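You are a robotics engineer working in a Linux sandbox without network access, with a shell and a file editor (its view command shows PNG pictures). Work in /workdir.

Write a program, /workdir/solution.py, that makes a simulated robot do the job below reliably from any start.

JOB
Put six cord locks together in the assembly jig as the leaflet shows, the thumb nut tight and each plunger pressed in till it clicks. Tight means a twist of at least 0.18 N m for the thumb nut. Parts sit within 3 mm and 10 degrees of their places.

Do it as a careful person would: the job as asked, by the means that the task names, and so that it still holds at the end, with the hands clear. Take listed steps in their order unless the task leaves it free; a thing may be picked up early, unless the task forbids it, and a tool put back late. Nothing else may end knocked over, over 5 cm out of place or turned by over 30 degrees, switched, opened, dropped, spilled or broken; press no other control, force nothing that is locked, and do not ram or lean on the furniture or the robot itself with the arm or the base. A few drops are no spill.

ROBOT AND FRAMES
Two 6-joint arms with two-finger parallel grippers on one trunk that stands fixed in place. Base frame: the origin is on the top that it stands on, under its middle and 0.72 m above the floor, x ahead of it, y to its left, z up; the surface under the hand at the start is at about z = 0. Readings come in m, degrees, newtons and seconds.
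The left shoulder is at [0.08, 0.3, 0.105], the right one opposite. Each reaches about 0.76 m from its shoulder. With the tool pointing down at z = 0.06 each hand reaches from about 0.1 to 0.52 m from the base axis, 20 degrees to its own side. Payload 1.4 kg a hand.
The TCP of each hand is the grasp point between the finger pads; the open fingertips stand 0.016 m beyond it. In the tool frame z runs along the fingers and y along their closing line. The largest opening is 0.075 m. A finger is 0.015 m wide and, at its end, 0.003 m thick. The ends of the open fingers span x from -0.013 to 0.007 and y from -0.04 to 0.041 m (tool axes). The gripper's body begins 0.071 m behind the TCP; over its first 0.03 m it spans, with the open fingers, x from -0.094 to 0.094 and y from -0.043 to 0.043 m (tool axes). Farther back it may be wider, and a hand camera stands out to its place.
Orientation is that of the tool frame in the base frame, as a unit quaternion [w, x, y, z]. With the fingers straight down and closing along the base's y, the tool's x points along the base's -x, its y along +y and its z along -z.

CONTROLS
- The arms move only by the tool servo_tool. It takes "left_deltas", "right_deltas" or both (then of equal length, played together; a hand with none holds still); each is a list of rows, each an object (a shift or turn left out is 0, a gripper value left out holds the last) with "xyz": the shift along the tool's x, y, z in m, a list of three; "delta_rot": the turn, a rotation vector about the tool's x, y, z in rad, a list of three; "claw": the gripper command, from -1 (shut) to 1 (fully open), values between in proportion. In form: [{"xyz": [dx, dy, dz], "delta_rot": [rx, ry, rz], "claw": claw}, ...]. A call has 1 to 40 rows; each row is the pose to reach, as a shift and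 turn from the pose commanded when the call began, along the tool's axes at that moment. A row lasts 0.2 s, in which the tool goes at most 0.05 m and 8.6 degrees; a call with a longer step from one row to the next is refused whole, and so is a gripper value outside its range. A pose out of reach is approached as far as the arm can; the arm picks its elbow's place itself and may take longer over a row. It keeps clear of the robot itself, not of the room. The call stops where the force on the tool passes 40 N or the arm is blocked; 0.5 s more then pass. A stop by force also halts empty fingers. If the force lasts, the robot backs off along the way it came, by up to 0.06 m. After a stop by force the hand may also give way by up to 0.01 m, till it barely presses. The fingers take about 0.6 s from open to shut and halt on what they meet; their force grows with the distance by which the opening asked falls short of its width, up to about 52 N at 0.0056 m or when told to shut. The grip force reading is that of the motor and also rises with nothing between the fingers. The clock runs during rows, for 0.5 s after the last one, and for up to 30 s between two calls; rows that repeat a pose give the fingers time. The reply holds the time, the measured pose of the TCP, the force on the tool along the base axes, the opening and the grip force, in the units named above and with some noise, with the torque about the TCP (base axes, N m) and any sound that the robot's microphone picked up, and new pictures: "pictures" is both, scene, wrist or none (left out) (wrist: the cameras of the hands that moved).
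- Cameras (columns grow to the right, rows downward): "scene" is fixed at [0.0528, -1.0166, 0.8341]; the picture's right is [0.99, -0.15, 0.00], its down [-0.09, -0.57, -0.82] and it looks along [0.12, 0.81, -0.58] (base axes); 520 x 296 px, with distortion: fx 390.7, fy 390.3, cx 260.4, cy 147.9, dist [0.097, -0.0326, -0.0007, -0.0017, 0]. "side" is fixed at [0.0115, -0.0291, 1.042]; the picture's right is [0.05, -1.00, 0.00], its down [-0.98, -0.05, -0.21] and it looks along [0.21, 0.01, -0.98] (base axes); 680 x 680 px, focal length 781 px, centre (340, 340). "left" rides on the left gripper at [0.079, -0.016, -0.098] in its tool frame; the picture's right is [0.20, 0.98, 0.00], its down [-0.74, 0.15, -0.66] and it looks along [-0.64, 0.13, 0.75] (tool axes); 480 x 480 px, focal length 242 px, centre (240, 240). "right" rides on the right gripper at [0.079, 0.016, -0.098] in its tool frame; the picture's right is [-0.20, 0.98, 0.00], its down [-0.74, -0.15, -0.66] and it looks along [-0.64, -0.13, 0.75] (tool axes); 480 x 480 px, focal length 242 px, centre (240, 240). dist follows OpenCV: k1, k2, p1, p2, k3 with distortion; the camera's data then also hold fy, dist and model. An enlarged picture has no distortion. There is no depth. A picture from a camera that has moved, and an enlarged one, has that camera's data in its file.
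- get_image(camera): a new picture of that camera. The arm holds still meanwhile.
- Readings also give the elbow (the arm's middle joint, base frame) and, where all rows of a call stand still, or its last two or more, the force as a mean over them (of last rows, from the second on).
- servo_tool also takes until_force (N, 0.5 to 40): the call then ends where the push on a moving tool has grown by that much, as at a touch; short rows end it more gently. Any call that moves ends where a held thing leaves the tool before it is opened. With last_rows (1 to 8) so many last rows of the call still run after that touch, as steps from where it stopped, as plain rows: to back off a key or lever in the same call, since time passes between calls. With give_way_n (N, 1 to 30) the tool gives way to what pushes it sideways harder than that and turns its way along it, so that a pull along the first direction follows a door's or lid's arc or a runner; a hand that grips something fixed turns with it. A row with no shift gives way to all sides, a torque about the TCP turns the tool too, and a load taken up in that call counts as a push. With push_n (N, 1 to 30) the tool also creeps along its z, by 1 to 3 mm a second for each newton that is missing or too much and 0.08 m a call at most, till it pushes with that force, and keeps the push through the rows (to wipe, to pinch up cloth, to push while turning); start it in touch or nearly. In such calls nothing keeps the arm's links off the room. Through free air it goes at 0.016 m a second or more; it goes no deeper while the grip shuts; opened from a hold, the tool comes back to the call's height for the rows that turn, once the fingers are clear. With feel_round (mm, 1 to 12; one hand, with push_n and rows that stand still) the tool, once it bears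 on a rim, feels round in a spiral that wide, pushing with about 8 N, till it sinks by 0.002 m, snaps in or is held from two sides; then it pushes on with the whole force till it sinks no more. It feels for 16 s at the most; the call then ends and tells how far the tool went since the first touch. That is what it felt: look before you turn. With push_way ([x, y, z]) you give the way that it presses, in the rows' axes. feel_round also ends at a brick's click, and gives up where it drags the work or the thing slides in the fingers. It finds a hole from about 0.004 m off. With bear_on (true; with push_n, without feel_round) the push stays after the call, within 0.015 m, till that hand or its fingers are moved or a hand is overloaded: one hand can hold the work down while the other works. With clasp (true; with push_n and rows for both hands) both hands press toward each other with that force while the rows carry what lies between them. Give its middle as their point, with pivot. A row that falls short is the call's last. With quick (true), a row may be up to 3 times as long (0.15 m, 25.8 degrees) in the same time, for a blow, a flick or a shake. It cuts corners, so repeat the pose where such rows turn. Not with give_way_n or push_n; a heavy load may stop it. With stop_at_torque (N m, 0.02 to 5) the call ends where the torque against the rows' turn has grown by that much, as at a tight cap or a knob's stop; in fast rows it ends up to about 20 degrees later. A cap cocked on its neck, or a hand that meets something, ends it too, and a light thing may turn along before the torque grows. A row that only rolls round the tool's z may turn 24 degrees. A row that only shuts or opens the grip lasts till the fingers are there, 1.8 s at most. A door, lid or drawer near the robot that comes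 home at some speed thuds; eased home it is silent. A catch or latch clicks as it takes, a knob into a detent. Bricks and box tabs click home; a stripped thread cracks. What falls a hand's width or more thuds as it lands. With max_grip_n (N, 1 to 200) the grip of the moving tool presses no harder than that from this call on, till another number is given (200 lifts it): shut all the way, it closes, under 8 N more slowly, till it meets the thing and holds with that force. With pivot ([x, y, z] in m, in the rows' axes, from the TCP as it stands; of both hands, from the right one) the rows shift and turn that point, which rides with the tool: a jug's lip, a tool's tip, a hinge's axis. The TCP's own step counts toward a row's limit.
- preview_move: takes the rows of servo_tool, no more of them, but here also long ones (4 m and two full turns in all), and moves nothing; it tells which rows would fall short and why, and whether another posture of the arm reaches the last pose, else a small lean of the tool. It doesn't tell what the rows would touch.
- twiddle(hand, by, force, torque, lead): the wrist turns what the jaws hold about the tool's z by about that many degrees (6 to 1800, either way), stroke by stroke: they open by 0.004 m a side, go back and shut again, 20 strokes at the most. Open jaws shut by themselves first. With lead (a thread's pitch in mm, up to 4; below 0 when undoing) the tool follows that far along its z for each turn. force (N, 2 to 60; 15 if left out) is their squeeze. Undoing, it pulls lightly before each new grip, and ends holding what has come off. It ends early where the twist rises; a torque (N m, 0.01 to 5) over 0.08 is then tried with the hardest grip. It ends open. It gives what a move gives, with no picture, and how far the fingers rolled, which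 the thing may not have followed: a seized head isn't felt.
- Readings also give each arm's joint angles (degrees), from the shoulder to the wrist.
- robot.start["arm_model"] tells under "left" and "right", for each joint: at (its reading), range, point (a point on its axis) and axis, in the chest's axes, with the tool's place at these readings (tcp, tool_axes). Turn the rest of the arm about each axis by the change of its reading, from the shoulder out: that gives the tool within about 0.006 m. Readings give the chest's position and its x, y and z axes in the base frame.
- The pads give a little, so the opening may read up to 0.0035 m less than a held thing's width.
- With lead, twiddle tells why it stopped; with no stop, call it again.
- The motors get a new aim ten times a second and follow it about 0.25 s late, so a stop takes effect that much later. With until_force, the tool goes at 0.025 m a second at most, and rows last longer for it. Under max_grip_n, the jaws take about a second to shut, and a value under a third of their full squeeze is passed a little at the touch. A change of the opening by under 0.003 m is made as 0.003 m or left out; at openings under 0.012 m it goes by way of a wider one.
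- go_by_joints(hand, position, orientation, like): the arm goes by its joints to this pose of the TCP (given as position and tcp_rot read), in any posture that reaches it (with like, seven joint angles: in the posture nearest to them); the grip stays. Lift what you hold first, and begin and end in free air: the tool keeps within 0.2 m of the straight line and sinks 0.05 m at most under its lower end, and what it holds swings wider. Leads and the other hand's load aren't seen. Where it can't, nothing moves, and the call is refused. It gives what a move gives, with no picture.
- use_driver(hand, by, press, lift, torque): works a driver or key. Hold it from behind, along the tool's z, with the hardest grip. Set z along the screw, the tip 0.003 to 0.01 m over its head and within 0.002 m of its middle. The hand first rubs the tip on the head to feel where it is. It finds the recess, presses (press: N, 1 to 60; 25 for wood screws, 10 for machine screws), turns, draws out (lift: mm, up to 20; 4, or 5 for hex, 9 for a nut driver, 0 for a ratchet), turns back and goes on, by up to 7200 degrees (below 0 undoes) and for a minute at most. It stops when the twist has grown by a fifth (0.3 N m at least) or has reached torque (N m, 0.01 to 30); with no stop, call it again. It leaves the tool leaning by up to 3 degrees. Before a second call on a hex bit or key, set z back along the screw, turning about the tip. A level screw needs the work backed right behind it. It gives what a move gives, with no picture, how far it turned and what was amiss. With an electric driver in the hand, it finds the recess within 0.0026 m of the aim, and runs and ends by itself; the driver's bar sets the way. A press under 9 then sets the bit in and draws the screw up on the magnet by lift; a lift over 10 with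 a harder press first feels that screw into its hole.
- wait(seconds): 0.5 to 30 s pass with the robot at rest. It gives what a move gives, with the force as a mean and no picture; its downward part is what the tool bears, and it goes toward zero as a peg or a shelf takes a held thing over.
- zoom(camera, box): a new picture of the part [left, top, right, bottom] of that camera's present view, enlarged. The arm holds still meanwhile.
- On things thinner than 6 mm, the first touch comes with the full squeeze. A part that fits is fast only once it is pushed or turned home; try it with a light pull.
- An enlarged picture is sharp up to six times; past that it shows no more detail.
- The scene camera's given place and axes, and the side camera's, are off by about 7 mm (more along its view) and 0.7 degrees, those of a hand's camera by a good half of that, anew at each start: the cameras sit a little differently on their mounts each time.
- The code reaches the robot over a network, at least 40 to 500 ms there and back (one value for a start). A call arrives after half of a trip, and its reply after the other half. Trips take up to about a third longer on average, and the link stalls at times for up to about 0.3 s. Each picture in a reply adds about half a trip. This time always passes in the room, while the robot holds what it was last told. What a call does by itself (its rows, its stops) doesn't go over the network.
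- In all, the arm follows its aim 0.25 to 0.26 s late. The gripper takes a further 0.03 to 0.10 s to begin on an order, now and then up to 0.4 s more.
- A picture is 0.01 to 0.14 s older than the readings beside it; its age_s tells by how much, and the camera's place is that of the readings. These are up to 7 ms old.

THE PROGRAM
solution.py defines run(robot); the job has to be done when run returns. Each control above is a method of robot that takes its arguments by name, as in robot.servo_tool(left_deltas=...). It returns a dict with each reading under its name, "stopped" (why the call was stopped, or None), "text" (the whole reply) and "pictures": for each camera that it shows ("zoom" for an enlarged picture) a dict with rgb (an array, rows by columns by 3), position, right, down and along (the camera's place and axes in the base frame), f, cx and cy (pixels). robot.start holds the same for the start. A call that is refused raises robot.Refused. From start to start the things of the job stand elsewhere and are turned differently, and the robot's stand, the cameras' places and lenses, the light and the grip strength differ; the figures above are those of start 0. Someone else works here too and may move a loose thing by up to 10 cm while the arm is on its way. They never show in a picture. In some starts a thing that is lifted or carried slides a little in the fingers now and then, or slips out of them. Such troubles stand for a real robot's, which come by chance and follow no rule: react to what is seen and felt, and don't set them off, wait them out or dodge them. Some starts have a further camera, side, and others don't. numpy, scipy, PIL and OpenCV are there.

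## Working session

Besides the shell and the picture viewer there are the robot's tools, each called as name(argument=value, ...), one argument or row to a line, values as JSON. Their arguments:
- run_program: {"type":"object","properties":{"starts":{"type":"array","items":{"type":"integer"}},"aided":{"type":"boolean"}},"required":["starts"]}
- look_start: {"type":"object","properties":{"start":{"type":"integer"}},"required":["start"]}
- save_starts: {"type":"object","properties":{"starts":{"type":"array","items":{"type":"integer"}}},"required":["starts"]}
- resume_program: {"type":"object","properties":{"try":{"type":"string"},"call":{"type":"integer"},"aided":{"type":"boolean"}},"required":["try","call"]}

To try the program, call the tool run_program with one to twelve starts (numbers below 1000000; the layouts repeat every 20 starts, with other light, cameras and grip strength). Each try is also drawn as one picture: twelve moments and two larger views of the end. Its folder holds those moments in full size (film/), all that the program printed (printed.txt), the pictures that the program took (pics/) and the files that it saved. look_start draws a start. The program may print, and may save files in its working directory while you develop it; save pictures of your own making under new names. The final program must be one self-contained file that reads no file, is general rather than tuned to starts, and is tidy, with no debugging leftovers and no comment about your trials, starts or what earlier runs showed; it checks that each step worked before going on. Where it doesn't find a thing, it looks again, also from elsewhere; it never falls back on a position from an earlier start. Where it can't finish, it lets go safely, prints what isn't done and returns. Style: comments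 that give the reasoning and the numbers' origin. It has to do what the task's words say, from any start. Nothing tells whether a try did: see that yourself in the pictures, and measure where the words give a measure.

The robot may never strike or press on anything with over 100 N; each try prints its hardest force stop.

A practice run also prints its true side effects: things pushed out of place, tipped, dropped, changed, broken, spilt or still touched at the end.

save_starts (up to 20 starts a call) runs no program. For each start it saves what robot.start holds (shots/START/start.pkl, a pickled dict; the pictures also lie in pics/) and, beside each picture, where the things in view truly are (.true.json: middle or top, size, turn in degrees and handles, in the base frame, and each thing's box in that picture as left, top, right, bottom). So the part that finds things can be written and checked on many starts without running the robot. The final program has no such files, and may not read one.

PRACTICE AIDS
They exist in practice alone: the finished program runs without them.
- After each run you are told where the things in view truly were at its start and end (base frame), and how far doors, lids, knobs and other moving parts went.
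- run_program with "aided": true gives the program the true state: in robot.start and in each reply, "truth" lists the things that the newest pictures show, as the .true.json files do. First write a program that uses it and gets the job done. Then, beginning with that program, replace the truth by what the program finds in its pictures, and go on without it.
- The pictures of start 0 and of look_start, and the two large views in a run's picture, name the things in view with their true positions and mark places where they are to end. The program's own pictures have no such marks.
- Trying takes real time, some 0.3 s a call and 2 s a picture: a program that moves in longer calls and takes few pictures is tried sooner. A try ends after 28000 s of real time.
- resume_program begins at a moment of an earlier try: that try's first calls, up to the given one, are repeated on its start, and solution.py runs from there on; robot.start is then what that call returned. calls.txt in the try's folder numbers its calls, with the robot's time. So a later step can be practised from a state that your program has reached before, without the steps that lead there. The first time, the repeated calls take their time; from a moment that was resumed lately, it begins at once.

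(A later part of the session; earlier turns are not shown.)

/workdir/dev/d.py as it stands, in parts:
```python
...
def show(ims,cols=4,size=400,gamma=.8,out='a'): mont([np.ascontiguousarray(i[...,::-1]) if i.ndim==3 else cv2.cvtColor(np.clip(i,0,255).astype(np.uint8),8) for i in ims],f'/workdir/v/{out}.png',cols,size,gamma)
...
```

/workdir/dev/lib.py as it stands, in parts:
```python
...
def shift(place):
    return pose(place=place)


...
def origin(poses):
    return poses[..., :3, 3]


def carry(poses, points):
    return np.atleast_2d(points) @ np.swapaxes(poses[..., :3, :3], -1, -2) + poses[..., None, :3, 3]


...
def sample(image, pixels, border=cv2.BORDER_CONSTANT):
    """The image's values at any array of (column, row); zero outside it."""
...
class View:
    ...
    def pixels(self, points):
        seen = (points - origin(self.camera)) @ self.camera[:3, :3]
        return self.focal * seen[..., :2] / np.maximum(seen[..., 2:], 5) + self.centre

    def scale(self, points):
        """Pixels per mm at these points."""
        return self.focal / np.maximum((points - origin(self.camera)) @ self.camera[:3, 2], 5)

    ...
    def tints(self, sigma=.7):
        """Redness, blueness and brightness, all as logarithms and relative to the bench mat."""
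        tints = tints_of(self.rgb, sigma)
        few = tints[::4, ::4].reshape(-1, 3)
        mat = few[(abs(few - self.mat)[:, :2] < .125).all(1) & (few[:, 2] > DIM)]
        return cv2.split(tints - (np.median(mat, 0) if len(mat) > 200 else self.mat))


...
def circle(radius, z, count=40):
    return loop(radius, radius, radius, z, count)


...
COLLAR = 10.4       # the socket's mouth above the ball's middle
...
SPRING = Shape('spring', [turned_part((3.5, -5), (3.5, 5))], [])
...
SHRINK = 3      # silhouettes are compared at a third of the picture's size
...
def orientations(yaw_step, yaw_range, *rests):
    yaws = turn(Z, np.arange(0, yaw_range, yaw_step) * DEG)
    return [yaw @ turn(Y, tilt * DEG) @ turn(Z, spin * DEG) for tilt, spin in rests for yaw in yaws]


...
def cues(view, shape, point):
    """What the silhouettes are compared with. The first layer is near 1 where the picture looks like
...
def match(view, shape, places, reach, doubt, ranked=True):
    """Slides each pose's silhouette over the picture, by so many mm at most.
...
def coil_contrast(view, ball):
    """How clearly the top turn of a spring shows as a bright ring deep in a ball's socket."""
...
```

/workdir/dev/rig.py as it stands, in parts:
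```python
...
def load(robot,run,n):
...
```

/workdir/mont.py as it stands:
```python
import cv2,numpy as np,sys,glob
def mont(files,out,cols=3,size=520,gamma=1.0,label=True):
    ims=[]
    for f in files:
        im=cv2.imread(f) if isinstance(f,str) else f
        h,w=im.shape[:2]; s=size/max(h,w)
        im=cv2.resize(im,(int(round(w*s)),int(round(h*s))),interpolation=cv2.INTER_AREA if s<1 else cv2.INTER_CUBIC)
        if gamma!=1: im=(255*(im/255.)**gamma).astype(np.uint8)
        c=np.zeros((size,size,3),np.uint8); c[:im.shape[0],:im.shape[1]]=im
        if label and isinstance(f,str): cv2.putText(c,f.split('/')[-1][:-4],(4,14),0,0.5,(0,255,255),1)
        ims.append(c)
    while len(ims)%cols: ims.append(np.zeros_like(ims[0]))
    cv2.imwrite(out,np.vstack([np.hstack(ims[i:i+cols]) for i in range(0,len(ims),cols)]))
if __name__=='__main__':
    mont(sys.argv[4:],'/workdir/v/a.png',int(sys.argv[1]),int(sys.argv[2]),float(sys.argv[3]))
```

```bash
cd /workdir && cat src/k_bench.py src/l_hands.py
```

```text
# ---------------------------------------------------------------------------------------------
# Looking round the bench
# ---------------------------------------------------------------------------------------------

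# Postures of the left arm (the right one mirrors them) from which its half of the bench is seen
# from several sides. In them and between them it stays 95 mm above the bench and off the stands.
SURVEY = np.array([
    [8, -30, 38, -14, 20, -60], [-42, -10, 34, -6, 28, -74], [-4, -24, 36, -8, 26, -80],
    [-10, 22, 4, -24, 36, -90], [-42, 20, 0, -10, 42, -106], [-56, 40, -38, -6, 8, -52],
    [-74, -2, 24, -8, 10, -54], [-68, -27, 27, -14, 4, 100], [-18, -22, 38, -14, -20, 62],
    [4, -12, 40, -44, -42, 108], [-58, -4, 22, -26, -18, 94], [-34, 38, -38, -6, -8, 110],
    [2, 24, -6, -10, -40, 88], [12, 18, -2, -14, -14, 80]]) * DEG


def fit_bar(views, blues, place, reach):
    """Moves the bar's pose so that its rims lie on the edges within so many pixels, in all views."""
    matches = []
    for view, blue in zip(views, blues):
        points, normals, _ = BAR.edges(view, place)
        pixels = view.pixels(carry(place, points))
        offsets, rise = steepest_rise(-smooth(blue, reach / 8), pixels, normals, reach)
        seen = pixels + offsets[:, None] * normals
        good = (rise > .8 / (reach + 8)) & (sample(view.open_part(3), seen) == 1)
        good &= (abs(points[:, :2]) > [17, 137]).any(1)
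        matches.append((view, points[good], seen[good], normals[good]))

    def misfits(six):
        return np.concatenate([((view.pixels(carry(place @ nudge(six), points)) - seen) * normals).sum(1)
                               for view, points, seen, normals in matches]) / (reach / 4)

    return place @ nudge(solve(misfits, np.zeros(6), np.zeros(6), np.r_[[10 * DEG] * 3, 10, 10, 10], 5))


def find_bar(views):
    """It mostly lies flat on the bench, but after a fall it may lie aslant on other things."""
    blues, found = [blueness(view) for view in views], []
    for height in (BAR_HEIGHT, BAR_TOP):
        blue = top_view(views, blues, map_points(2, height))
        found.append((*best_rectangle(blue, 1 - blue, 2, *np.ptp(BAR.points, axis=0)[:2]), height))
    if max(found)[0] < .2:
        raise Trouble("the keeper bar isn't to be seen")
    place = flat(*max(found)[1:])
    for reach in (24, 16, 12, 8, 5, 3):
        place = fit_bar(views, blues, place, reach)
    place = shift(1.7 * Z) @ place      # the full blue ends a little inside the far rims
    note('barfit', np.array(found)[:, 0], origin(place), place[2, :2] / DEG, yaw_of(place) / DEG)
    if carry(place, BAR.points)[:, 2].max() < BAR_HEIGHT + 3:
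        return flat(*place[:2, 3], yaw_of(place), BAR_HEIGHT)
    return place


def specks(unlike):
    """How far each small spot stands out from what is around it. The mat shows through a spring."""
    rise = cv2.morphologyEx(smooth(np.minimum(unlike, .3), 1.8), cv2.MORPH_TOPHAT, np.ones((15, 15)))
    return cv2.dilate(rise * (rise == cv2.dilate(rise, disc(9))), disc(3))


class Bench:
    """The two arms and what they know of the bench. One arm works while the other is parked."""

    def __init__(self, robot):
        self.robot = robot
        self.arms = [Arm(robot, hand) for hand in SIDE]
        self.calibration = self.scene = None
        self.surveys = 0
        self.stains = np.zeros(MAP_SIZE[::-1], bool)    # patches that turned out to be no part

    def make_way_for(self, arm):
        for other in self.arms:
            if other is not arm:
                self.park(other)

    def travel(self, arm, joints, gap=None, load=NO_LOAD, without=()):
        """The fingers make the way at the narrower of their present gap and the new one."""
        self.make_way_for(arm)
        if gap and gap < arm.gap - 3:
            arm.set_fingers(gap)
        arm.follow(plan_way(self.scene, self.scene.solids(without), arm, joints, arm.gap, load), gap)

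    def park(self, arm):
        parked = PARKED * arm.mirror
        if abs(arm.joints - parked).max() > 4 * DEG:
            arm.follow(plan_way(self.scene, self.scene.solids(), arm, parked, arm.gap)
                       if self.scene else joint_steps(arm.joints, parked))

    def survey(self, fingertips=None):
        """Pictures of the whole bench. Close-ups of the fingertips go into a dict, if one is given."""
        views = []
        self.surveys += 1       # each takes its close-ups from other postures than the last
        for arm in self.arms:
            self.make_way_for(None)
            for count, joints in enumerate(SURVEY * arm.mirror):
                arm.follow(joint_steps(arm.joints, joints), WIDEST, pictures='wrist')
                views.append(View(arm, arm.reply['pictures'][arm.hand]))
                if fingertips is not None and count % 2 == self.surveys % 2:
                    for side, mark in TIP_MARKS.items():
                        column, row = (views[-1].pixels(carry(views[-1].tool, mark))[0] - 40).round()
                        box = [int(edge) for edge in (column, row, column + 80, row + 80)]
                        fingertips.setdefault((arm, side), []).append(arm.view(box))
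            arm.follow(joint_steps(arm.joints, PARKED * arm.mirror))
        for view in views:
            view.place()        # by the cameras' mounts as they are known now
        return views

    def get_bearings(self):
        fingertips = {}
        views = self.survey(fingertips)
        note('SURVEY', self, views, fingertips)
        self.calibration = Calibration(self.arms, views, fingertips)
        self.calibration.fit()
        scene = Scene(self.calibration.fixtures)
        scene.add_bar(find_bar(views))
        scene.map_tall_things(views)
        self.scene = scene
        self.search(views, origin(self.arms[1].tool))
        if self.missing():      # it may have been moved meanwhile
            self.search(self.survey(), origin(scene.jig))

    def face(self, point, side):
        """Turns a hand's camera on a point, as nearly as can be from that side. Returns the arm."""
        for arm in self.arms:
            camera = arm.tool @ arm.mount()
            x, y, z = carry(inverse(camera), point)[0]
            in_picture = abs(x) < .8 * z and -.8 * z < y < -.28 * z     # clear above the fingers
            if in_picture and sight_cost(self.scene, camera[None], point, side)[0] < 10:
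                return arm
        arm, joints = plan_look(self.scene, self.arms, point, side)
        self.travel(arm, joints, WIDEST)
        return arm

    def look(self, point, side=None):
        return self.face(point, side).close_up(point, 46)

    def look_round(self, point):
        views = []
        for side in (None, *unit(np.array([[-1, 1, 1.2], [1, 1, 1.2], [1, -1, 1.2], [-1, -1, 1.2]]))):
            with suppress(Trouble):
                views.append(self.look(point, side))
        return views

    def missing(self):
        return [shape for shape, places in PLACES.items()
                if sum(part.shape is shape for part in self.scene.parts) < len(places)]

    def identify(self, point, reach):
        """The shape and pose of what lies near a point, and the share of its edges that fit.
        What shows far off the point, or on another floor than was thought, gets another look."""
        scene, found = self.scene, (None, None, 0)
        for _ in range(3):
            floor = scene.floor(point)
            # On the keeper bar, a dark part stands out from the holes only when seen aslant.
            side = unit(Z + .6 * scene.jig[:3, 1]) if floor > POST_TOP else None
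            try:
                view = self.look(np.r_[point[:2], floor + 7], side)
            except Trouble:
                break
            shape, place, share = recognise(view, point, floor, reach, scene.credible)
            note('inspect', point, floor, shape and (shape.name, Part(shape, place).middle, tilt_of(place) // DEG, round(share, 2)), view=(view, shape, place))
            # Glare on the bar, or a seated ball, can have a plunger's colour, but not half of its edges.
            if shape and not (shape is PLUNGER and share < .5 and floor > 8):
                found = shape, place, share
            sought, point = point, carry(place, shape.middle)[0] if shape else point
            if length((point - sought)[:2]) < 8 and scene.floor(point) == floor:
                break
        return found

    def inspect(self, point, reach=12):
        """Looks closely for a missing part near a point, notes it, and tells whether it was there."""
        scene = self.scene
        shape, place, share = self.identify(point, reach)
        if shape not in self.missing():
            return False
        rolled = shape is BALL and (share < .7 or tilt_of(place) > DEG)
        if rolled and (views := self.look_round(origin(place))):
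            place = rolled_ball(views, origin(place))
            note('rolled', origin(place), tilt_of(place) / DEG, self.robot.near('ball', origin(place)), views=(views, BALL, place))
        part = Part(shape, scene.off_walls(shape, place))
        if any(length((part.middle - known.middle)[:2]) < 6 for known in scene.parts if known.shape is shape):
            return False
        scene.parts.append(part)
        return True

    def inspect_all(self, spots):
        for spot in spots:
            if self.missing():
                self.inspect(spot)

    def unexplained(self, marked):
        """Points in the marked patches (a 1 mm map) that no known thing accounts for."""
        points, left = map_points(1, 0)[marked], np.zeros(marked.shape, np.uint8)
        left[marked] = beside(self.scene.solids(), points).min(1) > 2.5
        depth = smooth(cv2.distanceTransform(left, cv2.DIST_L2, 5), 1)
        return map_points(1, 0)[(depth > 1.3) & (depth == cv2.dilate(depth, disc(9)))]

    def inspect_patches(self, marked, at):
        """Goes from patch to patch, one arm's side first, as long as parts are missing."""
        marked = marked & ~self.stains
        while self.missing() and len(spots := self.unexplained(marked)):
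            at = min(spots, key=lambda spot: length(spot - at) + 300 * (spot[1] * at[1] < 0))
            apart = length(map_points(1, 0) - at)
            marked &= apart > 8
            if not self.inspect(at, 10):
                self.stains |= apart < 10

    def search(self, views, near, everywhere=False):
        """Finds what is missing, the clearest patches first. Only the mat is searched from afar, so
        the tray's pockets and the jig, from tab to tab, are looked at from close by."""
        scene, points = self.scene, map_points(1, 4)
        x, y = points[..., 0], points[..., 1]
        unlike = least_unlike_mat(views, points)
        # The bench ends just behind the mast, so what runs off the near side of the map is the floor.
        beyond = np.logical_and.accumulate((unlike > .05) & (x < 10), axis=1)
        unlike *= (cv2.dilate(beyond.astype(np.uint8), disc(5)) == 0) & (length(points) > 58)
        scene.parts = [part for part in scene.parts if part.fitted or part.shape is BAR
                       or unlike[length(points - part.middle * [1, 1, 0]) < 6].max(initial=0) > .06]
        if BAR in self.missing():
            scene.add_bar(find_bar(views))
        unlike[unlike > .95] = 0
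        aside = scene.off_tall_things(points)
        off_plates = (x > 118) | (abs(abs(y) - 300) > 125)
        likely = everywhere | (x > 10) & (x < 540) & off_plates
        self.inspect_patches((unlike > .085) & (aside > 20) & likely, near)
        self.inspect_patches((specks(unlike) > (.018 if everywhere else .035)) & (aside > 3) & likely, near)
        self.inspect_all(carry(scene.fixtures['ball tray'], np.outer(TRAY_POCKETS, Y)))
        self.inspect_all(carry(scene.jig, [[0, -150, 0], [0, 150, 0]]))
        self.inspect_patches((unlike > .07) & (aside > (-4 if everywhere else 3)) & likely, near)
        self.inspect_all(carry(scene.jig, np.outer(np.linspace(-120, 120, 16), Y)))

    def comb(self):
        """The last resort: a new search, then close-ups all over the jig, the trays and the bar."""
        self.stains[:] = False
        self.search(self.survey(), origin(self.scene.jig), everywhere=True)
        spots = map_points(20, 0).reshape(-1, 3)
        spots = spots[beside(self.scene.ledges(), spots).min(1) < 12]
        self.inspect_all(sorted(spots, key=lambda spot: spot[0] < 118))     # the arms' plates last

    def find_again(self, part):
        """Looks for a part that was set down or lost: where it should be, then everywhere."""
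        self.scene.parts.remove(part)
        if part.shape is BAR or not self.inspect(part.middle, 14):
            self.search(self.survey(), part.middle)
        if part.shape not in self.missing():
            self.scene.parts[-1].failures = part.failures
# ---------------------------------------------------------------------------------------------
# Picking up, carrying, lining up, letting go
# ---------------------------------------------------------------------------------------------

DOUBT = 3       # a hand knows its place to about 1.5 mm sideways and 0.5 mm in height
SQUEEZE = {BALL: 20, BAR: 30, NUT: 40, SPRING: 10, PLUNGER: 25}     # N
# How deep a part is in its place when it is let go, and how much too high it may be by then.
ENTRY = {BALL: (6, 5), BAR: (16, 3.5), NUT: (7, 3.5), SPRING: (4.5, 2), PLUNGER: (6, 2.5)}
STIFFNESS = 3       # N for each mm that a hand is pushed off its aim


def raised(poses, height):
    return shift(height * Z) @ poses


def at_height(place, height):
    return raised(place, height - place[2, 3])


def bounding_balls(shape):
    if shape is BAR:
        return np.vstack([beads([x, -133, -5.5], [x, 133, -5.5], 6.5) for x in (-12.5, 0, 12.5)])
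    return np.r_[shape.middle, length(shape.points - shape.middle).max()][None]


class Carry:
    """One hand taking one part from where it lies to where a move lets it go."""

    def __init__(self, bench, part, move):
        self.bench, self.part, self.move = bench, part, move
        self.scene, self.arm, self.shape = bench.scene, move.arm, part.shape
        self.held = None        # the part's pose in the tool's frame
        self.picked_at = None
        self.arm.heard_click = False
        self.offset = np.eye(4)     # what the jig's rims show the hand's reading to be off by

    def opening(self, tool):
        """A gap that shares the room fairly between the part and its neighbours."""
        solids = self.scene.solids([self.part])
        spares = np.arange(3, 13)
        rooms = [self.scene.room(moved(tool, fingers(self.move.width + s)), solids) for s in spares]
        return self.move.width + spares[np.argmax(np.minimum(rooms, spares / 2) + spares / 50)]

    def picture(self, place):
        if self.shape is BAR:
            return self.arm.view()
        return self.arm.close_up(carry(place, self.shape.middle)[0], 42)

    def track(self):
        """Finds the part again below the open hand."""
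        view, place = self.picture(self.part.place), self.part.place
        score, place = (1, place) if self.shape is BAR else match(view, self.shape, [place], 7, DOUBT)[0]
        share, place = settled(view, self.shape, place, DOUBT)
        note('track', score, share, origin(place) - origin(self.part.place), view=(view, self.shape, place))
        if score > .42 and share > .3:
            self.part.place = place
        elif self.scene.sight_room(self.part.middle, view.camera) > 2:     # else something hides it
            raise Trouble(f"the {self.shape.name} isn't where it was")

    def home_in(self, height, within):
        """Backlash swallows part of a small move, so the hand looks again after each."""
        for _ in range(4):
            self.track()
            tool = raised(self.part.place @ self.move.grip, height)
            if length((origin(tool) - origin(self.arm.tool))[:2]) < within:
                break
            self.arm.reach(tool)

    def pick(self):
        arm, part, grip = self.arm, self.part, self.move.grip
        self.scene.vain_picks.append(part.place @ grip)     # till it has worked
        above = arm.joints_for(raised(part.place @ grip, HOVER))
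        self.bench.travel(arm, above, self.opening(part.place @ grip))
        self.home_in(HOVER - 4, 1.2)
        arm.reach(raised(part.place @ grip, 2.5), step=8)
        arm.settle(part.place @ grip, .8)
        self.home_in(0, 1.2)
        note('down', origin(arm.tool) - origin(part.place @ grip))
        held = inverse(arm.tool) @ part.place
        arm.set_fingers(0, SQUEEZE[self.shape])
        self.held = shift(Y * (inverse(grip) - held)[1, 3]) @ held      # the fingers centre it
        self.check_hold()
        self.picked_at = arm.tool
        arm.reach(raised(arm.tool, HOVER))
        self.check_hold()
        self.scene.vain_picks.pop()

    def check_hold(self):
        """For a move to a free spot any hold will do."""
        if self.arm.gap < 3 or self.move.last and not -4 < self.arm.gap - self.move.width < 2.5:
            raise Trouble(f"the fingers don't have the {self.shape.name}")

    def fit_hold(self, view, place):
        if self.shape is not BAR:
            place = match(view, self.shape, [place], 4, DOUBT)[0][1]
        spread = [.05, .05, .01] if self.shape is NUT else [1.5, 4, 4]    # the nut's tilt hardly shows
        fit = refine_any_spin if self.move.last else refine
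        return fit(view, self.shape, place, spread, DOUBT, view.tool[:3, :3])

    def see_hold(self):
        """Measures how the part sits in the fingers."""
        self.check_hold()
        view = self.picture(self.arm.tool @ self.held)
        place = view.tool @ self.held
        if self.shape is SPRING:
            # A small lean hardly shows, so another one than before has to match clearly better.
            leans = turn(view.tool[:3, 1], np.array([0, -8, 8, -16, 16, -26, 26]) * DEG, origin(place))
            share, place = max(match(view, SPRING, leans @ place, 4, DOUBT),
                               key=lambda found: found[0] - .25 * tilt_of(inverse(place) @ found[1]))
        else:
            swings = turn(view.tool[:3, 1], np.arange(-90, 91, 15) * DEG, carry(place, HEAD * Z)[0]) @ place
            share, place = self.fit_hold(view, place)
            if self.shape is PLUNGER and share < .6:    # a knock swings it about its round head
                share, place = max((self.fit_hold(view, swing) for swing in swings), key=lambda fit: fit[0])
        note('hold', self.arm.gap, share, carry(inverse(view.tool) @ place - self.held, self.shape.middle)[0], rotation_vector(inverse(view.tool) @ place @ inverse(self.held)) / DEG, view=(view, self.shape, place))
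        if share < .3:
            raise Trouble(f'the {self.shape.name} has slid in the fingers')
        self.held = inverse(view.tool) @ place

    def go_over(self, place):
        load = moved(self.held, bounding_balls(self.shape))
        self.bench.travel(self.arm, self.arm.joints_for(self.tool_for(place)), None, load, [self.part])
        self.check_hold()

    def approach(self, place):
        """Goes to a pose over the jig and measures the hold. A spring or a plunger is measured
        just beside the jig, where neither the bar nor a dark ball lies behind it in the picture."""
        if self.shape not in (SPRING, PLUNGER):
            self.go_over(place)
            self.see_hold()
            return
        stops = shift(np.outer([-45, 45, 0], self.scene.jig[:3, 0])) @ place
        joints = self.arm.joints_for(stops @ inverse(self.held))
        room = arm_room(self.scene, self.scene.solids([self.part]), self.arm, joints, self.arm.gap)
        self.go_over(stops[np.argmax(room.round())])
        self.see_hold()
        if tilt_of(self.held) < 145 * DEG:
            raise Trouble(f'the {self.shape.name} has swung in the fingers')
        self.go_over(place)

    @property
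    def place(self):
        return self.offset @ self.arm.tool @ self.held

    def tool_for(self, place):
        """The hand rights a part that sits askew in the fingers, as far as its joints and the bench allow."""
        planned = pose(inverse(self.move.grip)[:3, :3], origin(self.held))
        holds = np.concatenate([[self.held], between(self.held, planned, 6)])
        tools = inverse(self.offset) @ place @ inverse(holds)
        room = np.minimum(joint_room(self.arm.joints_for(tools)) / DEG - 2.5, headroom(tools))
        return tools[np.minimum(room, 0).argmax()]

    def line_up(self, place):
        """Brings the held part to a pose over the jig, going by the jig's rims in the picture.
        A short last step leaves the joints as they will be on the way down."""
        self.arm.reach(self.tool_for(raised(place, 2)))
        for attempt in range(7):
            self.arm.close_in(self.tool_for(place), max(attempt - 1, 0))
            self.offset = self.bench.calibration.locate(self.arm.view())
            off = origin(self.place) - origin(place)
            note('line', off, rotation_vector(self.place @ inverse(place)) / DEG)
            if length(off[:2]) < .6 and abs(off[2]) < 2:
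                break
        self.check_hold()

    def is_at(self, place, slack, free_force):
        """A hand that presses has given way by more than its joints show, so the force counts too."""
        off = origin(self.place) - origin(place)
        note('at', off, self.arm.force - free_force)
        return length(off[:2]) < 2 and off[2] + (self.arm.force - free_force) / STIFFNESS < slack

    def insert(self):
        """Takes the part into its place in the jig and lets it go there."""
        arm, goal, (depth, slack) = self.arm, self.move.release, ENTRY[self.shape]
        for _ in range(1 if self.shape is NUT else 3):      # a nut that jams tips in the fingers
            self.approach(raised(goal, max(HOVER, depth + 14)))
            self.line_up(raised(goal, depth + 3))
            free_force = arm.force
            # Many small steps shake a part off a rim; the aim lies a little too low, to press.
            arm.send(arm.joints_for(between(arm.tool, raised(self.tool_for(goal), -1.5), 10)))
            if self.shape in (BALL, NUT):
                self.see_hold()
            if self.is_at(goal, slack, free_force):
                self.let_go()
                return
            arm.reach(raised(arm.tool, HOVER))
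        raise Trouble(f"the {self.shape.name} doesn't go in")

    def let_go(self):
        self.part.place, self.held = self.place, None
        self.arm.set_fingers(max(self.opening(self.arm.tool), self.arm.gap + 4))
        self.arm.reach(raised(self.arm.tool, HOVER))

    def set_down(self):
        self.go_over(raised(self.move.release, HOVER))
        with suppress(Trouble):
            self.see_hold()
        tool = self.tool_for(self.move.release)
        lowest = carry(tool @ self.held, self.shape.points)[:, 2].min()
        tool = raised(tool, max(.2 - lowest, -headroom(tool[None])[0]))
        with suppress(Trouble):
            for height in (6, 3, 1.5, 0):
                self.arm.reach(raised(tool, height), step=8)
                if self.arm.lag[2] < -2.5:      # it has touched down early
                    self.arm.ease()
                    break
        self.let_go()

    def give_up(self):
        """Frees the hand. What it has lifted and still holds goes back to where it came from."""
        if self.held is None:
            self.arm.reach(raised(self.arm.tool, HOVER))
            return
        if self.picked_at is not None and self.arm.gap > 3:
            with suppress(Trouble):
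                self.arm.reach(raised(self.arm.tool, HOVER))
                self.go_over(raised(self.picked_at, HOVER) @ self.held)
                self.arm.reach(raised(self.picked_at, 2), step=4)
        self.let_go()
```

```bash
cd /workdir && cat src/g_shapes.py src/e_view.py; cat dev/d.py | head -80; ls runs/*/v/*_socket.pkl | wc -l; df -h . | tail -1
```

```text
# ---------------------------------------------------------------------------------------------
# The parts' shapes, measured in enlarged pictures, and how they are laid over a picture
# ---------------------------------------------------------------------------------------------

def loop(half_x, half_y, corner, z, count=40):
    """A rectangle with round corners, anticlockwise and evenly spaced."""
    angles = (np.arange(80) + .5) * 4.5 * DEG
    rays = np.c_[np.cos(angles), np.sin(angles)]
    ring = np.sign(rays) * [half_x - corner, half_y - corner] + corner * rays
    way = np.cumsum(length(ring - np.roll(ring, 1, 0)))
    stops = np.arange(count) * way[-1] / count
    return np.c_[tuple(np.interp(stops, way, c, period=way[-1]) for c in ring.T) + ([z] * count,)]


def circle(radius, z, count=40):
    return loop(radius, radius, radius, z, count)


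def turned_part(*profile):
    return np.vstack([circle(radius, z, 48) for radius, z in profile])


def sphere(radius, first, last):
    """Between two latitudes."""
    return turned_part(*[(radius * np.cos(a), radius * np.sin(a)) for a in np.linspace(first, last, 19)])


def cross_holes(radius, half_y, z):
    """The two mouths of a cord hole along y."""
    return [carry(shift([0, 0, z]) @ turn(X, way * 90 * DEG), circle(radius, half_y, 24))
            for way in (1, -1)]


class Shape:
    def __init__(self, name, hulls, mouths):
        self.name = name
        self.hulls = hulls          # convex pieces, as points
        self.mouths = mouths        # rims of dark holes, anticlockwise from outside
        self.points = np.vstack(hulls)
        self.middle = (self.points.min(0) + self.points.max(0)) / 2

    def outlines(self, view, place):
        """Each piece's silhouette: the corners on the part and in the picture."""
        result = []
        for points in self.hulls:
            pixels = view.pixels(carry(place, points)).astype(np.float32)
            corners = cv2.convexHull(pixels, returnPoints=False)[:, 0]
            result.append((points[corners], pixels[corners]))
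        return result

    def open_mouths(self, view, place, least=.3):
        eye = carry(inverse(place), origin(view.camera))[0]
        return [rim for rim in self.mouths
                if unit(np.cross(rim[0] - rim.mean(0), rim[1] - rim[0])) @ unit(eye - rim[0]) > least]

    def edges(self, view, place):
        """Points on the part that show as edges, their normals, and which are on its outline."""
        outlines, points, normals = self.outlines(view, place), [], []
        for corners, pixels in outlines:
            way = np.cumsum(length(pixels - np.roll(pixels, 1, 0)))
            stops = np.arange(0, way[-1], max(way[-1] / 100, 3))
            local = np.c_[tuple(np.interp(stops, way, c, period=way[-1]) for c in corners.T)]
            seen = view.pixels(carry(place, local))
            along = unit(np.roll(seen, -1, 0) - np.roll(seen, 1, 0))
            bare = [all(other is pixels or cv2.pointPolygonTest(other, tuple(p), True) < -2
                        for _, other in outlines) for p in seen]
            points.append(local[bare])
            normals.append(np.c_[along[:, 1], -along[:, 0]][bare])
        outer = sum(map(len, points))
        for rim in self.open_mouths(view, place):
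            world = carry(place, rim)
            points.append(rim)
            normals.append(view.normals(world, np.roll(world, -1, 0) - np.roll(world, 1, 0)))
        return np.vstack(points), np.vstack(normals), np.arange(sum(map(len, points))) < outer


class Plate(Shape):
    def edges(self, view, place):
        """Only the rims of its top that hide their own wall are clean edges."""
        rims = [self.points[self.points[:, 2] == 0]] + [mouth[::-1] for mouth in self.mouths]
        tangents = np.vstack([np.roll(rim, -1, 0) - np.roll(rim, 1, 0) for rim in rims])
        points = np.vstack(rims)
        world = carry(place, points)
        normals = view.normals(world, tangents @ place[:3, :3].T)
        clean = ((view.pixels(world - 3 * place[:3, 2]) - view.pixels(world)) * normals).sum(1) < .1
        return points[clean], normals[clean], np.ones(clean.sum(), bool)


def ball_shape():
    """From the ball's middle: a 22 mm sphere with a flat foot, two flats and the socket's collar."""
    body = sphere(11, -1.14, .87)
    body[:, 1] = np.clip(body[:, 1], -9, 9)
    return Shape('ball', [body, turned_part((7.2, 8.3), (7.2, 9.9), (6.7, COLLAR))],
                 [loop(*SOCKET, 2, COLLAR)] + cross_holes(3.1, 9, 1))


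COLLAR = 10.4       # the socket's mouth above the ball's middle
SOCKET = 5.25, 4.15     # half its length and width
STEM, HEAD, PLUNGER_LENGTH = 13.5, 16.7, 21.2   # along a plunger: to its head, the head's middle, its top
POCKETS = np.array([-105, -73, -41, 41, 73, 105])   # along the jig and the bar, from the stud
TRAY_POCKETS = np.arange(-90, 91, 36)
FOOT_DROP = 10      # the ball's foot below its middle
SEAT = 19           # a seated ball's middle above the bench
BAR_HEIGHT = 11
POST_TOP, BAR_TOP, PIN_TIP, STUD_TIP = 27, 30, 35.2, 43.6   # above the bench
PINS = np.array([-128, 128])

BALL = ball_shape()
GLOBE = Shape('ball, roughly', [sphere(10.4, -1.5, 1.5)], [])
PLUNGER = Shape('plunger',      # from the end of its stem
                [np.vstack([loop(4.97, 3.88, 1.9, z, 60) for z in (0, STEM)]),
                 turned_part((6.35, STEM), (6.35, 19.6), (4.9, 20.5), (1, PLUNGER_LENGTH))], [])
SPRING = Shape('spring', [turned_part((3.5, -5), (3.5, 5))], [])
NUT = Shape('thumb nut',        # from the face of its hub
            [turned_part((8, 0), (8, 6)), turned_part((13, 6), (13, 15.3), (12.3, 16))],
            [circle(3.3, 16), circle(3.3, 0)[::-1]])
BAR = Plate('keeper bar',       # from the middle of its top
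            [np.vstack([loop(18, 138, .1, z, 312) for z in (0, -BAR_HEIGHT)])],
            [circle(8.5, 0, 24) + y * Y for y in POCKETS] + [circle(3.3, 0, 12) + y * Y for y in (0, *PINS)])
# The leaflet's order, and where along the jig the parts of each kind go.
PLACES = {BALL: POCKETS, BAR: [0], NUT: [0], SPRING: POCKETS, PLUNGER: POCKETS}
# ---------------------------------------------------------------------------------------------
# Pictures
# ---------------------------------------------------------------------------------------------

DIM = np.log(40)    # darker pixels have no colour to go by


def smooth(image, sigma):
    return cv2.GaussianBlur(image.astype(np.float32), (0, 0), sigma)


def tints_of(rgb, sigma):
    """Red over green, blue over green, and green, as logarithms. Black counts as the mat's colour."""
    logs = np.log(smooth(rgb, sigma) + np.float32([3.9, 5, 4.4]))
    return np.dstack([logs[..., ::2] - logs[..., 1:2], logs[..., 1]])


def mat_tints(rgb):
    """How the green mat looks to one camera. A colour cast trades red for blue and keeps their sum."""
    tints = tints_of(np.asarray(rgb), 2)
    red, blue, light = cv2.split(tints)
    return np.median(tints[(abs(red + blue + .41) < .17) & (abs(red - blue + .11) < .45) & (light > DIM)], 0)


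def ramp(values, none, full):
    return np.clip((values - none) / (full - none), 0, 1)


def disc(radius):
    return cv2.getStructuringElement(cv2.MORPH_ELLIPSE, (2 * int(radius) + 1,) * 2)


def sample(image, pixels, border=cv2.BORDER_CONSTANT):
    """The image's values at any array of (column, row); zero outside it."""
    count = pixels.size // 2
    table = np.zeros((count // 512 + 1, 512, 2), np.float32)    # remap wants a small picture
    table.reshape(-1, 2)[:count] = np.clip(pixels.reshape(-1, 2), -9, 9000)
    values = cv2.remap(np.asarray(image, np.float32), table, None, cv2.INTER_LINEAR, borderMode=border)
    return values.reshape((-1,) + image.shape[2:])[:count].reshape(pixels.shape[:-1] + image.shape[2:])


def steepest_rise(image, pixels, normals, reach):
    """Along each normal, within reach: how far off the image rises fastest, and how fast."""
    offsets = np.arange(-reach - 2.5, reach + 2.6, .5)
    profiles = sample(image, pixels[:, None] + normals[:, None] * offsets[:, None])
    slopes = 2 * gaussian_filter1d(profiles, 1.5, order=1, axis=1)[:, 4:-4]
    best = slopes[:, 1:-1].argmax(1) + 1
    before, peak, after = (slopes[np.arange(len(best)), best + k] for k in (-1, 0, 1))
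    summit = np.clip(.25 * (before - after) / np.minimum(before - 2 * peak + after, -1e-9), -.5, .5)
    return offsets[4 + best] + summit, peak * (peak >= np.maximum(before, after))


def solve(misfits, start, expected, spread, rounds=3):
    """Least squares with a prior. Misfits come in units of their noise; large ones count less."""
    steps = np.diag(spread) * 1e-3
    misfit = misfits(start)
    slopes = np.array([misfits(start + step) - misfit for step in steps]).T / 1e-3
    change = np.zeros(len(start))
    for _ in range(rounds):
        weighted = slopes.T / (1 + (misfit + slopes @ change) ** 2 / 4)
        change = -np.linalg.solve(weighted @ slopes + np.eye(len(start)),
                                  weighted @ misfit + (start - expected) / spread)
    return start + change * spread


class View:
    """A picture of a hand camera, with the posture in which it was taken."""

    def __init__(self, arm, picture):
        self.arm, self.gap, self.mat = arm, arm.gap, arm.mat
        self.rgb = np.ascontiguousarray(picture['rgb'], np.uint8)
        self.focal, self.centre = picture['f'], np.array([picture['cx'], picture['cy']]) - .5
        self.given = camera_pose(picture)
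        self.place()

    def place(self, yaw_play=0):
        self.joints = backward(inverse(self.arm.foot) @ self.given @ inverse(self.arm.given_mount))
        self.tool = self.arm.tool_at(self.joints + np.r_[yaw_play, np.zeros(5)])
        self.camera = self.tool @ self.arm.mount()

    def pixels(self, points):
        seen = (points - origin(self.camera)) @ self.camera[:3, :3]
        return self.focal * seen[..., :2] / np.maximum(seen[..., 2:], 5) + self.centre

    def scale(self, points):
        """Pixels per mm at these points."""
        return self.focal / np.maximum((points - origin(self.camera)) @ self.camera[:3, 2], 5)

    def normals(self, points, tangents):
        """In the picture: to the right of the way along an edge, outward for anticlockwise rims."""
        along = unit(self.pixels(points + tangents * .1) - self.pixels(points))
        return np.stack([-along[..., 1], along[..., 0]], -1)

    def open_part(self, margin):
        """1 where the picture shows the room, 0 within so many mm of the camera's own hand."""
        mask = np.zeros(self.rgb.shape[:2], np.uint8)
        mask[3:-3, 3:-3] = 1
        balls = np.vstack([fingers(self.gap), palm() + [0, 0, 0, 2]])
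        centres = carry(self.tool, balls[:, :3])
        sight = unit(centres - origin(self.camera))
        across = unit(np.cross(sight, self.camera[:3, 0]))
        angles = np.arange(12)[:, None, None] * 30 * DEG
        rims = np.cos(angles) * across + np.sin(angles) * np.cross(sight, across)
        for outline in self.pixels(centres + rims * (balls[:, 3:] + margin)).swapaxes(0, 1):
            cv2.fillConvexPoly(mask, outline.round().astype(np.int32), 0)
        return mask

    def tints(self, sigma=.7):
        """Redness, blueness and brightness, all as logarithms and relative to the bench mat."""
        tints = tints_of(self.rgb, sigma)
        few = tints[::4, ::4].reshape(-1, 3)
        mat = few[(abs(few - self.mat)[:, :2] < .125).all(1) & (few[:, 2] > DIM)]
        return cv2.split(tints - (np.median(mat, 0) if len(mat) > 200 else self.mat))
import sys,pickle,glob,time; sys.path[:0]=['/workdir/dev','/workdir']
import lib
from lib import *
from mont import mont
np.set_printoptions(precision=2,suppress=True,linewidth=190)
def survey(n): return pickle.load(open(sorted(glob.glob(f'/workdir/runs/*_start{n}/d.pkl'))[-1],'rb'))
def show(ims,cols=4,size=400,gamma=.8,out='a'): mont([np.ascontiguousarray(i[...,::-1]) if i.ndim==3 else cv2.cvtColor(np.clip(i,0,255).astype(np.uint8),8) for i in ims],f'/workdir/v/{out}.png',cols,size,gamma)
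def draw(v,S,T,txt='',crop=300):
    im=v.rgb.copy()
    if S is None: c=(240,240)
    else:
        P,N,o=S.edges(v,T);px=v.pixels(carry(T,P));c=tuple(px.mean(0))
        for p in px: cv2.circle(im,tuple((p*16).astype(int)),14,(255,60,0),-1,16,4)
    im=cv2.getRectSubPix(im,(crop,crop),c);cv2.putText(im,txt,(3,24),0,.8,(255,255,0),2);return im
def noted(run,pat):
    out=[]
    for f in sorted(glob.glob(f'/workdir/runs/{run}*/v/{pat}*.pkl')):
        v,n,T=pickle.load(open(f,'rb'));out.append((v,{s.name:s for s in GRIPS}.get(n),T))
    return out
def replies(run):
    import re,ast
    out={}
    for l in open(glob.glob(f'/workdir/runs/{run}*/replies.txt')[0]):
        n=int(l.split()[0]);d={'call':l.split(' || ')[0],'extra':[]}
        for f in l.split(' || ',1)[1].strip().split(' | '):
            k,_,v=f.partition(': ')
            try: d[k]=np.array(ast.literal_eval(v))
            except Exception: d['extra'].append(f)
        out[n]=d
    return out
def read(d,h):
    w,x,y,z=d[h+'_tcp_rot'];return pose(Rotation.from_quat([x,y,z,w]).as_matrix(),d[h+'_position']*1000)
SURVEYS=sorted(glob.glob('/workdir/runs/*/s.pkl'))
def cal(f):
    B,views,tips=pickle.load(open(f,'rb'));B.calibration=Calibration(B.arms,views,tips);return B,B.calibration,tips
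def overlay(C,v):
    im=v.rgb.copy()
    for (n,size),P,c in zip(FIXTURES.items(),C.fixtures.values(),[(255,0,0),(0,0,255),(255,0,255)]):
        W=carry(P,top_rim(*size)[0]);W=W[v.scale(W)<20]
        for p in v.pixels(W): cv2.circle(im,tuple((np.clip(p,-99,999)*16).astype(int)),24,c,-1,16,4)
    return im
View.mat=Arm.mat=np.float32([-.26,-.15,4.7])
_cal=cal
def cal(f):
    import os
    B,C,tips=_cal(f)
    for a in B.arms:
        p=f[:-5]+f'pics/000_{a.hand}.png'
        if 'mat' not in a.__dict__ and os.path.exists(p):
            a.mat=mat_tints(cv2.imread(p)[...,::-1])
            for v in C.views:
                if v.arm is a: v.mat=a.mat
    return B,C,tips

def pad(S):
    k=MAP_SIZE[0]//2-S.walls.shape[1]
    S.walls,S.tubes=(np.pad(F,((0,0),(k,0)),'edge') for F in (S.walls,S.tubes))
Arm.focal=242.1
_place=View.place
def _pl(s,play=0):
    if not hasattr(s,'given'): s.given=s.arm.foot@forward(s.joints)@s.arm.given_mount
    _place(s,play)
View.place=_pl
481
/dev/vda        252G   37G   45G  46% /
```

```bash
cd /workdir/dev && cat > t91.py <<'E'
from d import *
import os
rows=[]
for f in sorted(glob.glob('/workdir/runs/*/v/*_socket.pkl')):
    v,n,T=pickle.load(open(f,'rb'))
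    sc=v.scale(origin(T))
    light=v.tints(.12*sc)[2]
    body=cues(v,SPRING,origin(T))[...,0]
    # the collar's top face
    face=np.vstack([circle(r,COLLAR) for r in (6,6.5)])
    a=sample(body,v.pixels(carry(T,face))/SHRINK).mean()
    mid=np.vstack([circle(r,2) for r in (.6,1.2,1.8)])
    b=sample(body,v.pixels(carry(T,mid))/SHRINK).mean()
    turns=np.array(orientations(30,360,(30,0),(55,0),(80,0)))
    places=shift(carry(T,(COLLAR-1)*Z)[0])@turns
    s=match(v,SPRING,places,4,3,ranked=False)
    rows.append((f[14:],coil_contrast(v,T),a,b,max(x[0] for x in s)))
pickle.dump(rows,open('/tmp/rows.pkl','wb'))
A=np.array([r[1:] for r in rows])
print(np.percentile(A,[0,1,5,25,50,75,95,99,100],axis=0))
for r in rows:
    if '7054' in r[0]: print(r[0],np.array(r[1:]))
print()
for r in sorted(rows,key=lambda r:-r[4])[:12]: print(r[0],np.array(r[1:]))
print()
for r in sorted(rows,key=lambda r:r[1])[:30]: print(r[0],np.array(r[1:]))
E
time python3 t91.py
```

```text
[[-0.1   0.07  0.    0.1 ]
 [-0.09  0.23  0.    0.14]
 [-0.07  0.36  0.    0.2 ]
 [ 0.1   0.5   0.1   0.35]
 [ 0.34  0.56  0.24  0.45]
 [ 0.42  0.62  0.39  0.49]
 [ 0.47  0.7   0.8   0.55]
 [ 0.49  0.75  0.93  0.6 ]
 [ 0.5   0.84  1.    0.79]]
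065_start7054/v/0758_socket.pkl [0.46 0.56 0.04 0.42]
065_start7054/v/0829_socket.pkl [0.34 0.61 0.23 0.45]
065_start7054/v/0854_socket.pkl [0.25 0.4  0.45 0.51]
065_start7054/v/0892_socket.pkl [0.32 0.65 0.44 0.48]
065_start7054/v/0921_socket.pkl [0.28 0.62 0.28 0.48]
065_start7054/v/0954_socket.pkl [0.19 0.59 1.   0.75]

033_start204/v/0866_socket.pkl [0.01 0.67 0.81 0.79]
065_start7054/v/0954_socket.pkl [0.19 0.59 1.   0.75]
033_start204/v/0862_socket.pkl [0.1  0.84 1.   0.72]
033_start204/v/0870_socket.pkl [0.11 0.81 1.   0.7 ]
065_start7039/v/0585_socket.pkl [0.41 0.57 0.27 0.62]
031_start202/v/0758_socket.pkl [0.44 0.52 0.43 0.59]
032_start202/v/0669_socket.pkl [0.5  0.54 0.52 0.59]
057_start5111/v/1355_socket.pkl [0.25 0.38 0.24 0.59]
065_start7094/v/0753_socket.pkl [0.43 0.65 0.23 0.59]
034_start205/v/0734_socket.pkl [0.45 0.48 0.26 0.58]
058_start722110/v/1114_socket.pkl [0.46 0.59 0.29 0.58]
058_start622201/v/0585_socket.pkl [0.27 0.44 0.24 0.57]

033_start201/v/0482_socket.pkl [-0.1   0.46  0.33  0.24]
033_start204/v/0762_socket.pkl [-0.1   0.69  0.05  0.25]
058_start722110/v/1040_socket.pkl [-0.1   0.61  0.08  0.24]
033_start203/v/0672_socket.pkl [-0.09  0.55  0.07  0.24]
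057_start5045/v/1377_socket.pkl [-0.09  0.63  0.    0.15]
057_start5045/v/1399_socket.pkl [-0.08  0.6   0.02  0.18]
057_start5069/v/0612_socket.pkl [-0.08  0.14  0.02  0.19]
057_start5045/v/1521_socket.pkl [-0.08  0.52  0.    0.33]
057_start5042/v/2570_socket.pkl [-0.08  0.33  0.    0.14]
033_start203/v/0655_socket.pkl [-0.08  0.07  0.    0.1 ]
057_start5063/v/0865_socket.pkl [-0.07  0.52  0.1   0.24]
057_start5045/v/1613_socket.pkl [-0.07  0.61  0.01  0.25]
057_start5074/v/0790_socket.pkl [-0.07  0.64  0.07  0.28]
057_start5045/v/1388_socket.pkl [-0.07  0.59  0.    0.22]
057_start5063/v/0861_socket.pkl [-0.07  0.34  0.16  0.27]
057_start5045/v/1535_socket.pkl [-0.07  0.63  0.    0.24]
033_start202/v/0466_socket.pkl [-0.07  0.56  0.    0.27]
057_start5063/v/0655_socket.pkl [-0.07  0.53  0.01  0.18]
057_start5074/v/0551_socket.pkl [-0.07  0.65  0.07  0.25]
057_start5045/v/1355_socket.pkl [-0.07  0.66  0.01  0.2 ]
057_start5063/v/0657_socket.pkl [-0.07  0.5   0.    0.22]
033_start203/v/0660_socket.pkl [-0.07  0.63  0.17  0.29]
057_start5074/v/0622_socket.pkl [-0.07  0.65  0.07  0.26]
058_start722110/v/1028_socket.pkl [-0.07  0.57  0.13  0.27]
057_start5045/v/1524_socket.pkl [-0.07  0.64  0.    0.23]
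036_start216/v/0672_socket.pkl [-0.07  0.64  0.08  0.29]
057_start5069/v/0541_socket.pkl [-0.07  0.66  0.19  0.29]
057_start5045/v/1599_socket.pkl [-0.07  0.52  0.    0.33]
033_start204/v/0750_socket.pkl [-0.07  0.68  0.13  0.26]
057_start5042/v/2568_socket.pkl [-0.07  0.36  0.    0.14]
real	1m53.656s
user	3m28.909s
sys	0m0.977s
```

```bash
cd /workdir/dev && cat > t92.py <<'E'
from d import *
rows=pickle.load(open('/tmp/rows.pkl','rb'))
ok=[r for r in rows if r[1]>.15]
A=np.array([r[1:] for r in ok]);print(len(ok));print(np.percentile(A,[0,1,5,25,50,75,95,99,100],axis=0))
sel=sorted(ok,key=lambda r:-r[3])[:9]+sorted(rows,key=lambda r:-r[4])[:3]
ims=[]
for r in sel:
    print(r[0],np.array(r[1:]))
    v,n,T=pickle.load(open('/workdir/runs/'+r[0],'rb'))
    c=v.pixels(carry(T,COLLAR*Z))[0]
    im=cv2.getRectSubPix(v.rgb,(220,220),tuple(c));cv2.putText(im,'%.2f %.2f %.2f'%(r[1],r[3],r[4]),(3,18),0,.6,(255,255,0),1);ims.append(im)
show(ims,4,250)
E
python3 t92.py
```

```text
352
[[0.16 0.3  0.01 0.33]
 [0.18 0.35 0.02 0.35]
 [0.21 0.42 0.04 0.38]
 [0.32 0.51 0.18 0.43]
 [0.39 0.56 0.28 0.47]
 [0.43 0.61 0.45 0.5 ]
 [0.47 0.69 0.81 0.55]
 [0.49 0.75 0.93 0.59]
 [0.5  0.82 1.   0.75]]
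065_start7054/v/0954_socket.pkl [0.19 0.59 1.   0.75]
065_start7053/v/0507_socket.pkl [0.39 0.51 0.96 0.43]
065_start7095/v/0567_socket.pkl [0.33 0.67 0.95 0.47]
034_start204/v/0809_socket.pkl [0.47 0.7  0.93 0.55]
033_start201/v/0504_socket.pkl [0.24 0.41 0.92 0.39]
065_start7095/v/0468_socket.pkl [0.38 0.64 0.92 0.51]
057_start5069/v/0588_socket.pkl [0.46 0.59 0.9  0.45]
065_start7071/v/0693_socket.pkl [0.39 0.69 0.89 0.42]
033_start204/v/0982_socket.pkl [0.35 0.66 0.88 0.45]
033_start204/v/0866_socket.pkl [0.01 0.67 0.81 0.79]
065_start7054/v/0954_socket.pkl [0.19 0.59 1.   0.75]
033_start204/v/0862_socket.pkl [0.1  0.84 1.   0.72]
```

View /workdir/v/a.png

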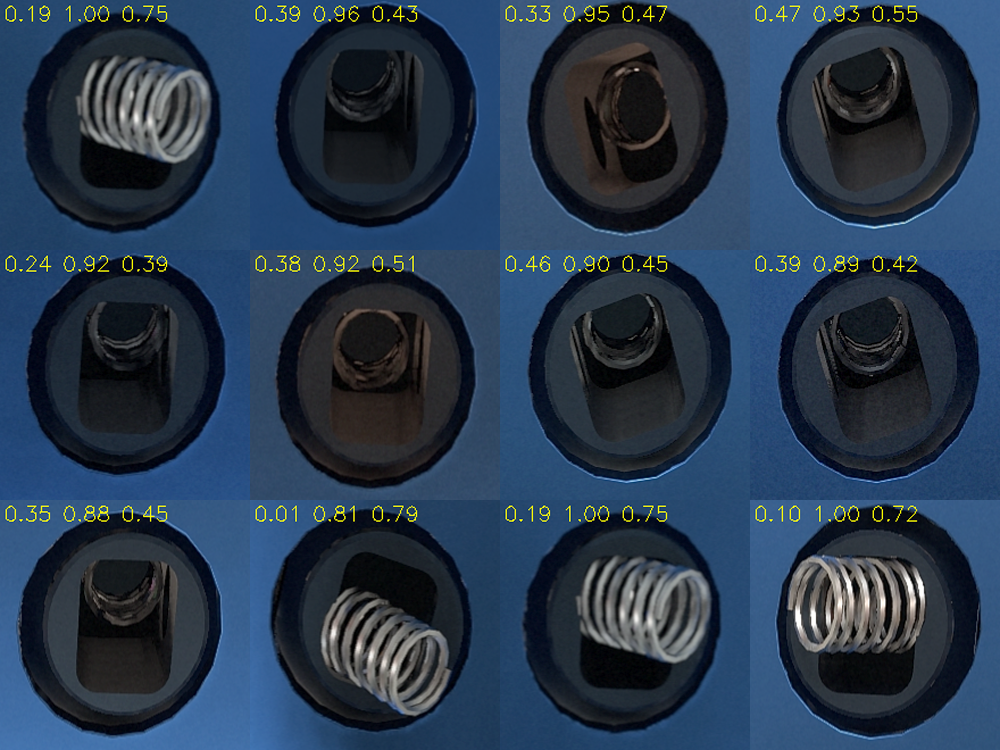

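```bash
cd /workdir/dev && cat > t93.py <<'E'
from d import *
rows=pickle.load(open('/tmp/rows.pkl','rb'));out=[]
for r in rows:
    v,n,T=pickle.load(open('/workdir/runs/'+r[0],'rb'))
    light=v.tints()[2]
    s=sample(light,v.pixels(carry(T,np.vstack([circle(q,COLLAR) for q in range(1,7)]))))
    out.append((r[0],r[1],np.percentile(s,85),np.percentile(s,85)-np.median(sample(light,v.pixels(carry(T,circle(6.6,COLLAR)))))))
for k in (2,3):
    for r in sorted(out,key=lambda r:-r[k])[:14]: print(r[0],np.array(r[1:]))
    print()
E
OMP_NUM_THREADS=1 python3 t93.py
```

```text
065_start7054/v/0954_socket.pkl [0.19 0.45 1.3 ]
033_start204/v/0870_socket.pkl [0.11 0.38 1.3 ]
033_start204/v/0866_socket.pkl [0.01 0.25 1.44]
033_start204/v/0862_socket.pkl [0.1  0.22 1.  ]
036_start212/v/0524_socket.pkl [ 0.44 -0.14  0.07]
032_start204/v/0969_socket.pkl [ 0.33 -0.2   0.47]
057_start5074/v/0962_socket.pkl [ 0.37 -0.21  0.11]
065_start8/v/0775_socket.pkl [ 0.39 -0.25  0.1 ]
036_start212/v/0751_socket.pkl [ 0.2  -0.28  0.1 ]
065_start8/v/0719_socket.pkl [ 0.43 -0.29  0.02]
065_start7071/v/0837_socket.pkl [ 0.38 -0.29  0.1 ]
057_start5045/v/1849_socket.pkl [ 0.39 -0.3   0.06]
057_start5112/v/0968_socket.pkl [ 0.39 -0.32  0.21]
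065_start7053/v/0534_socket.pkl [ 0.45 -0.32  0.07]

033_start204/v/0866_socket.pkl [0.01 0.25 1.44]
033_start204/v/0870_socket.pkl [0.11 0.38 1.3 ]
065_start7054/v/0954_socket.pkl [0.19 0.45 1.3 ]
033_start204/v/0862_socket.pkl [0.1  0.22 1.  ]
032_start204/v/0969_socket.pkl [ 0.33 -0.2   0.47]
058_start655504/v/0845_socket.pkl [ 0.23 -0.51  0.36]
057_start5069/v/0584_socket.pkl [ 0.13 -0.36  0.34]
057_start5069/v/0582_socket.pkl [ 0.12 -0.35  0.33]
035_start208/v/0654_socket.pkl [ 0.36 -0.46  0.26]
035_start210/v/0475_socket.pkl [ 0.39 -0.49  0.25]
058_start699908/v/0611_socket.pkl [ 0.42 -0.46  0.23]
058_start655504/v/0787_socket.pkl [ 0.46 -0.58  0.23]
035_start206/v/0520_socket.pkl [ 0.45 -0.38  0.22]
035_start211/v/0703_socket.pkl [ 0.47 -0.67  0.21]
```

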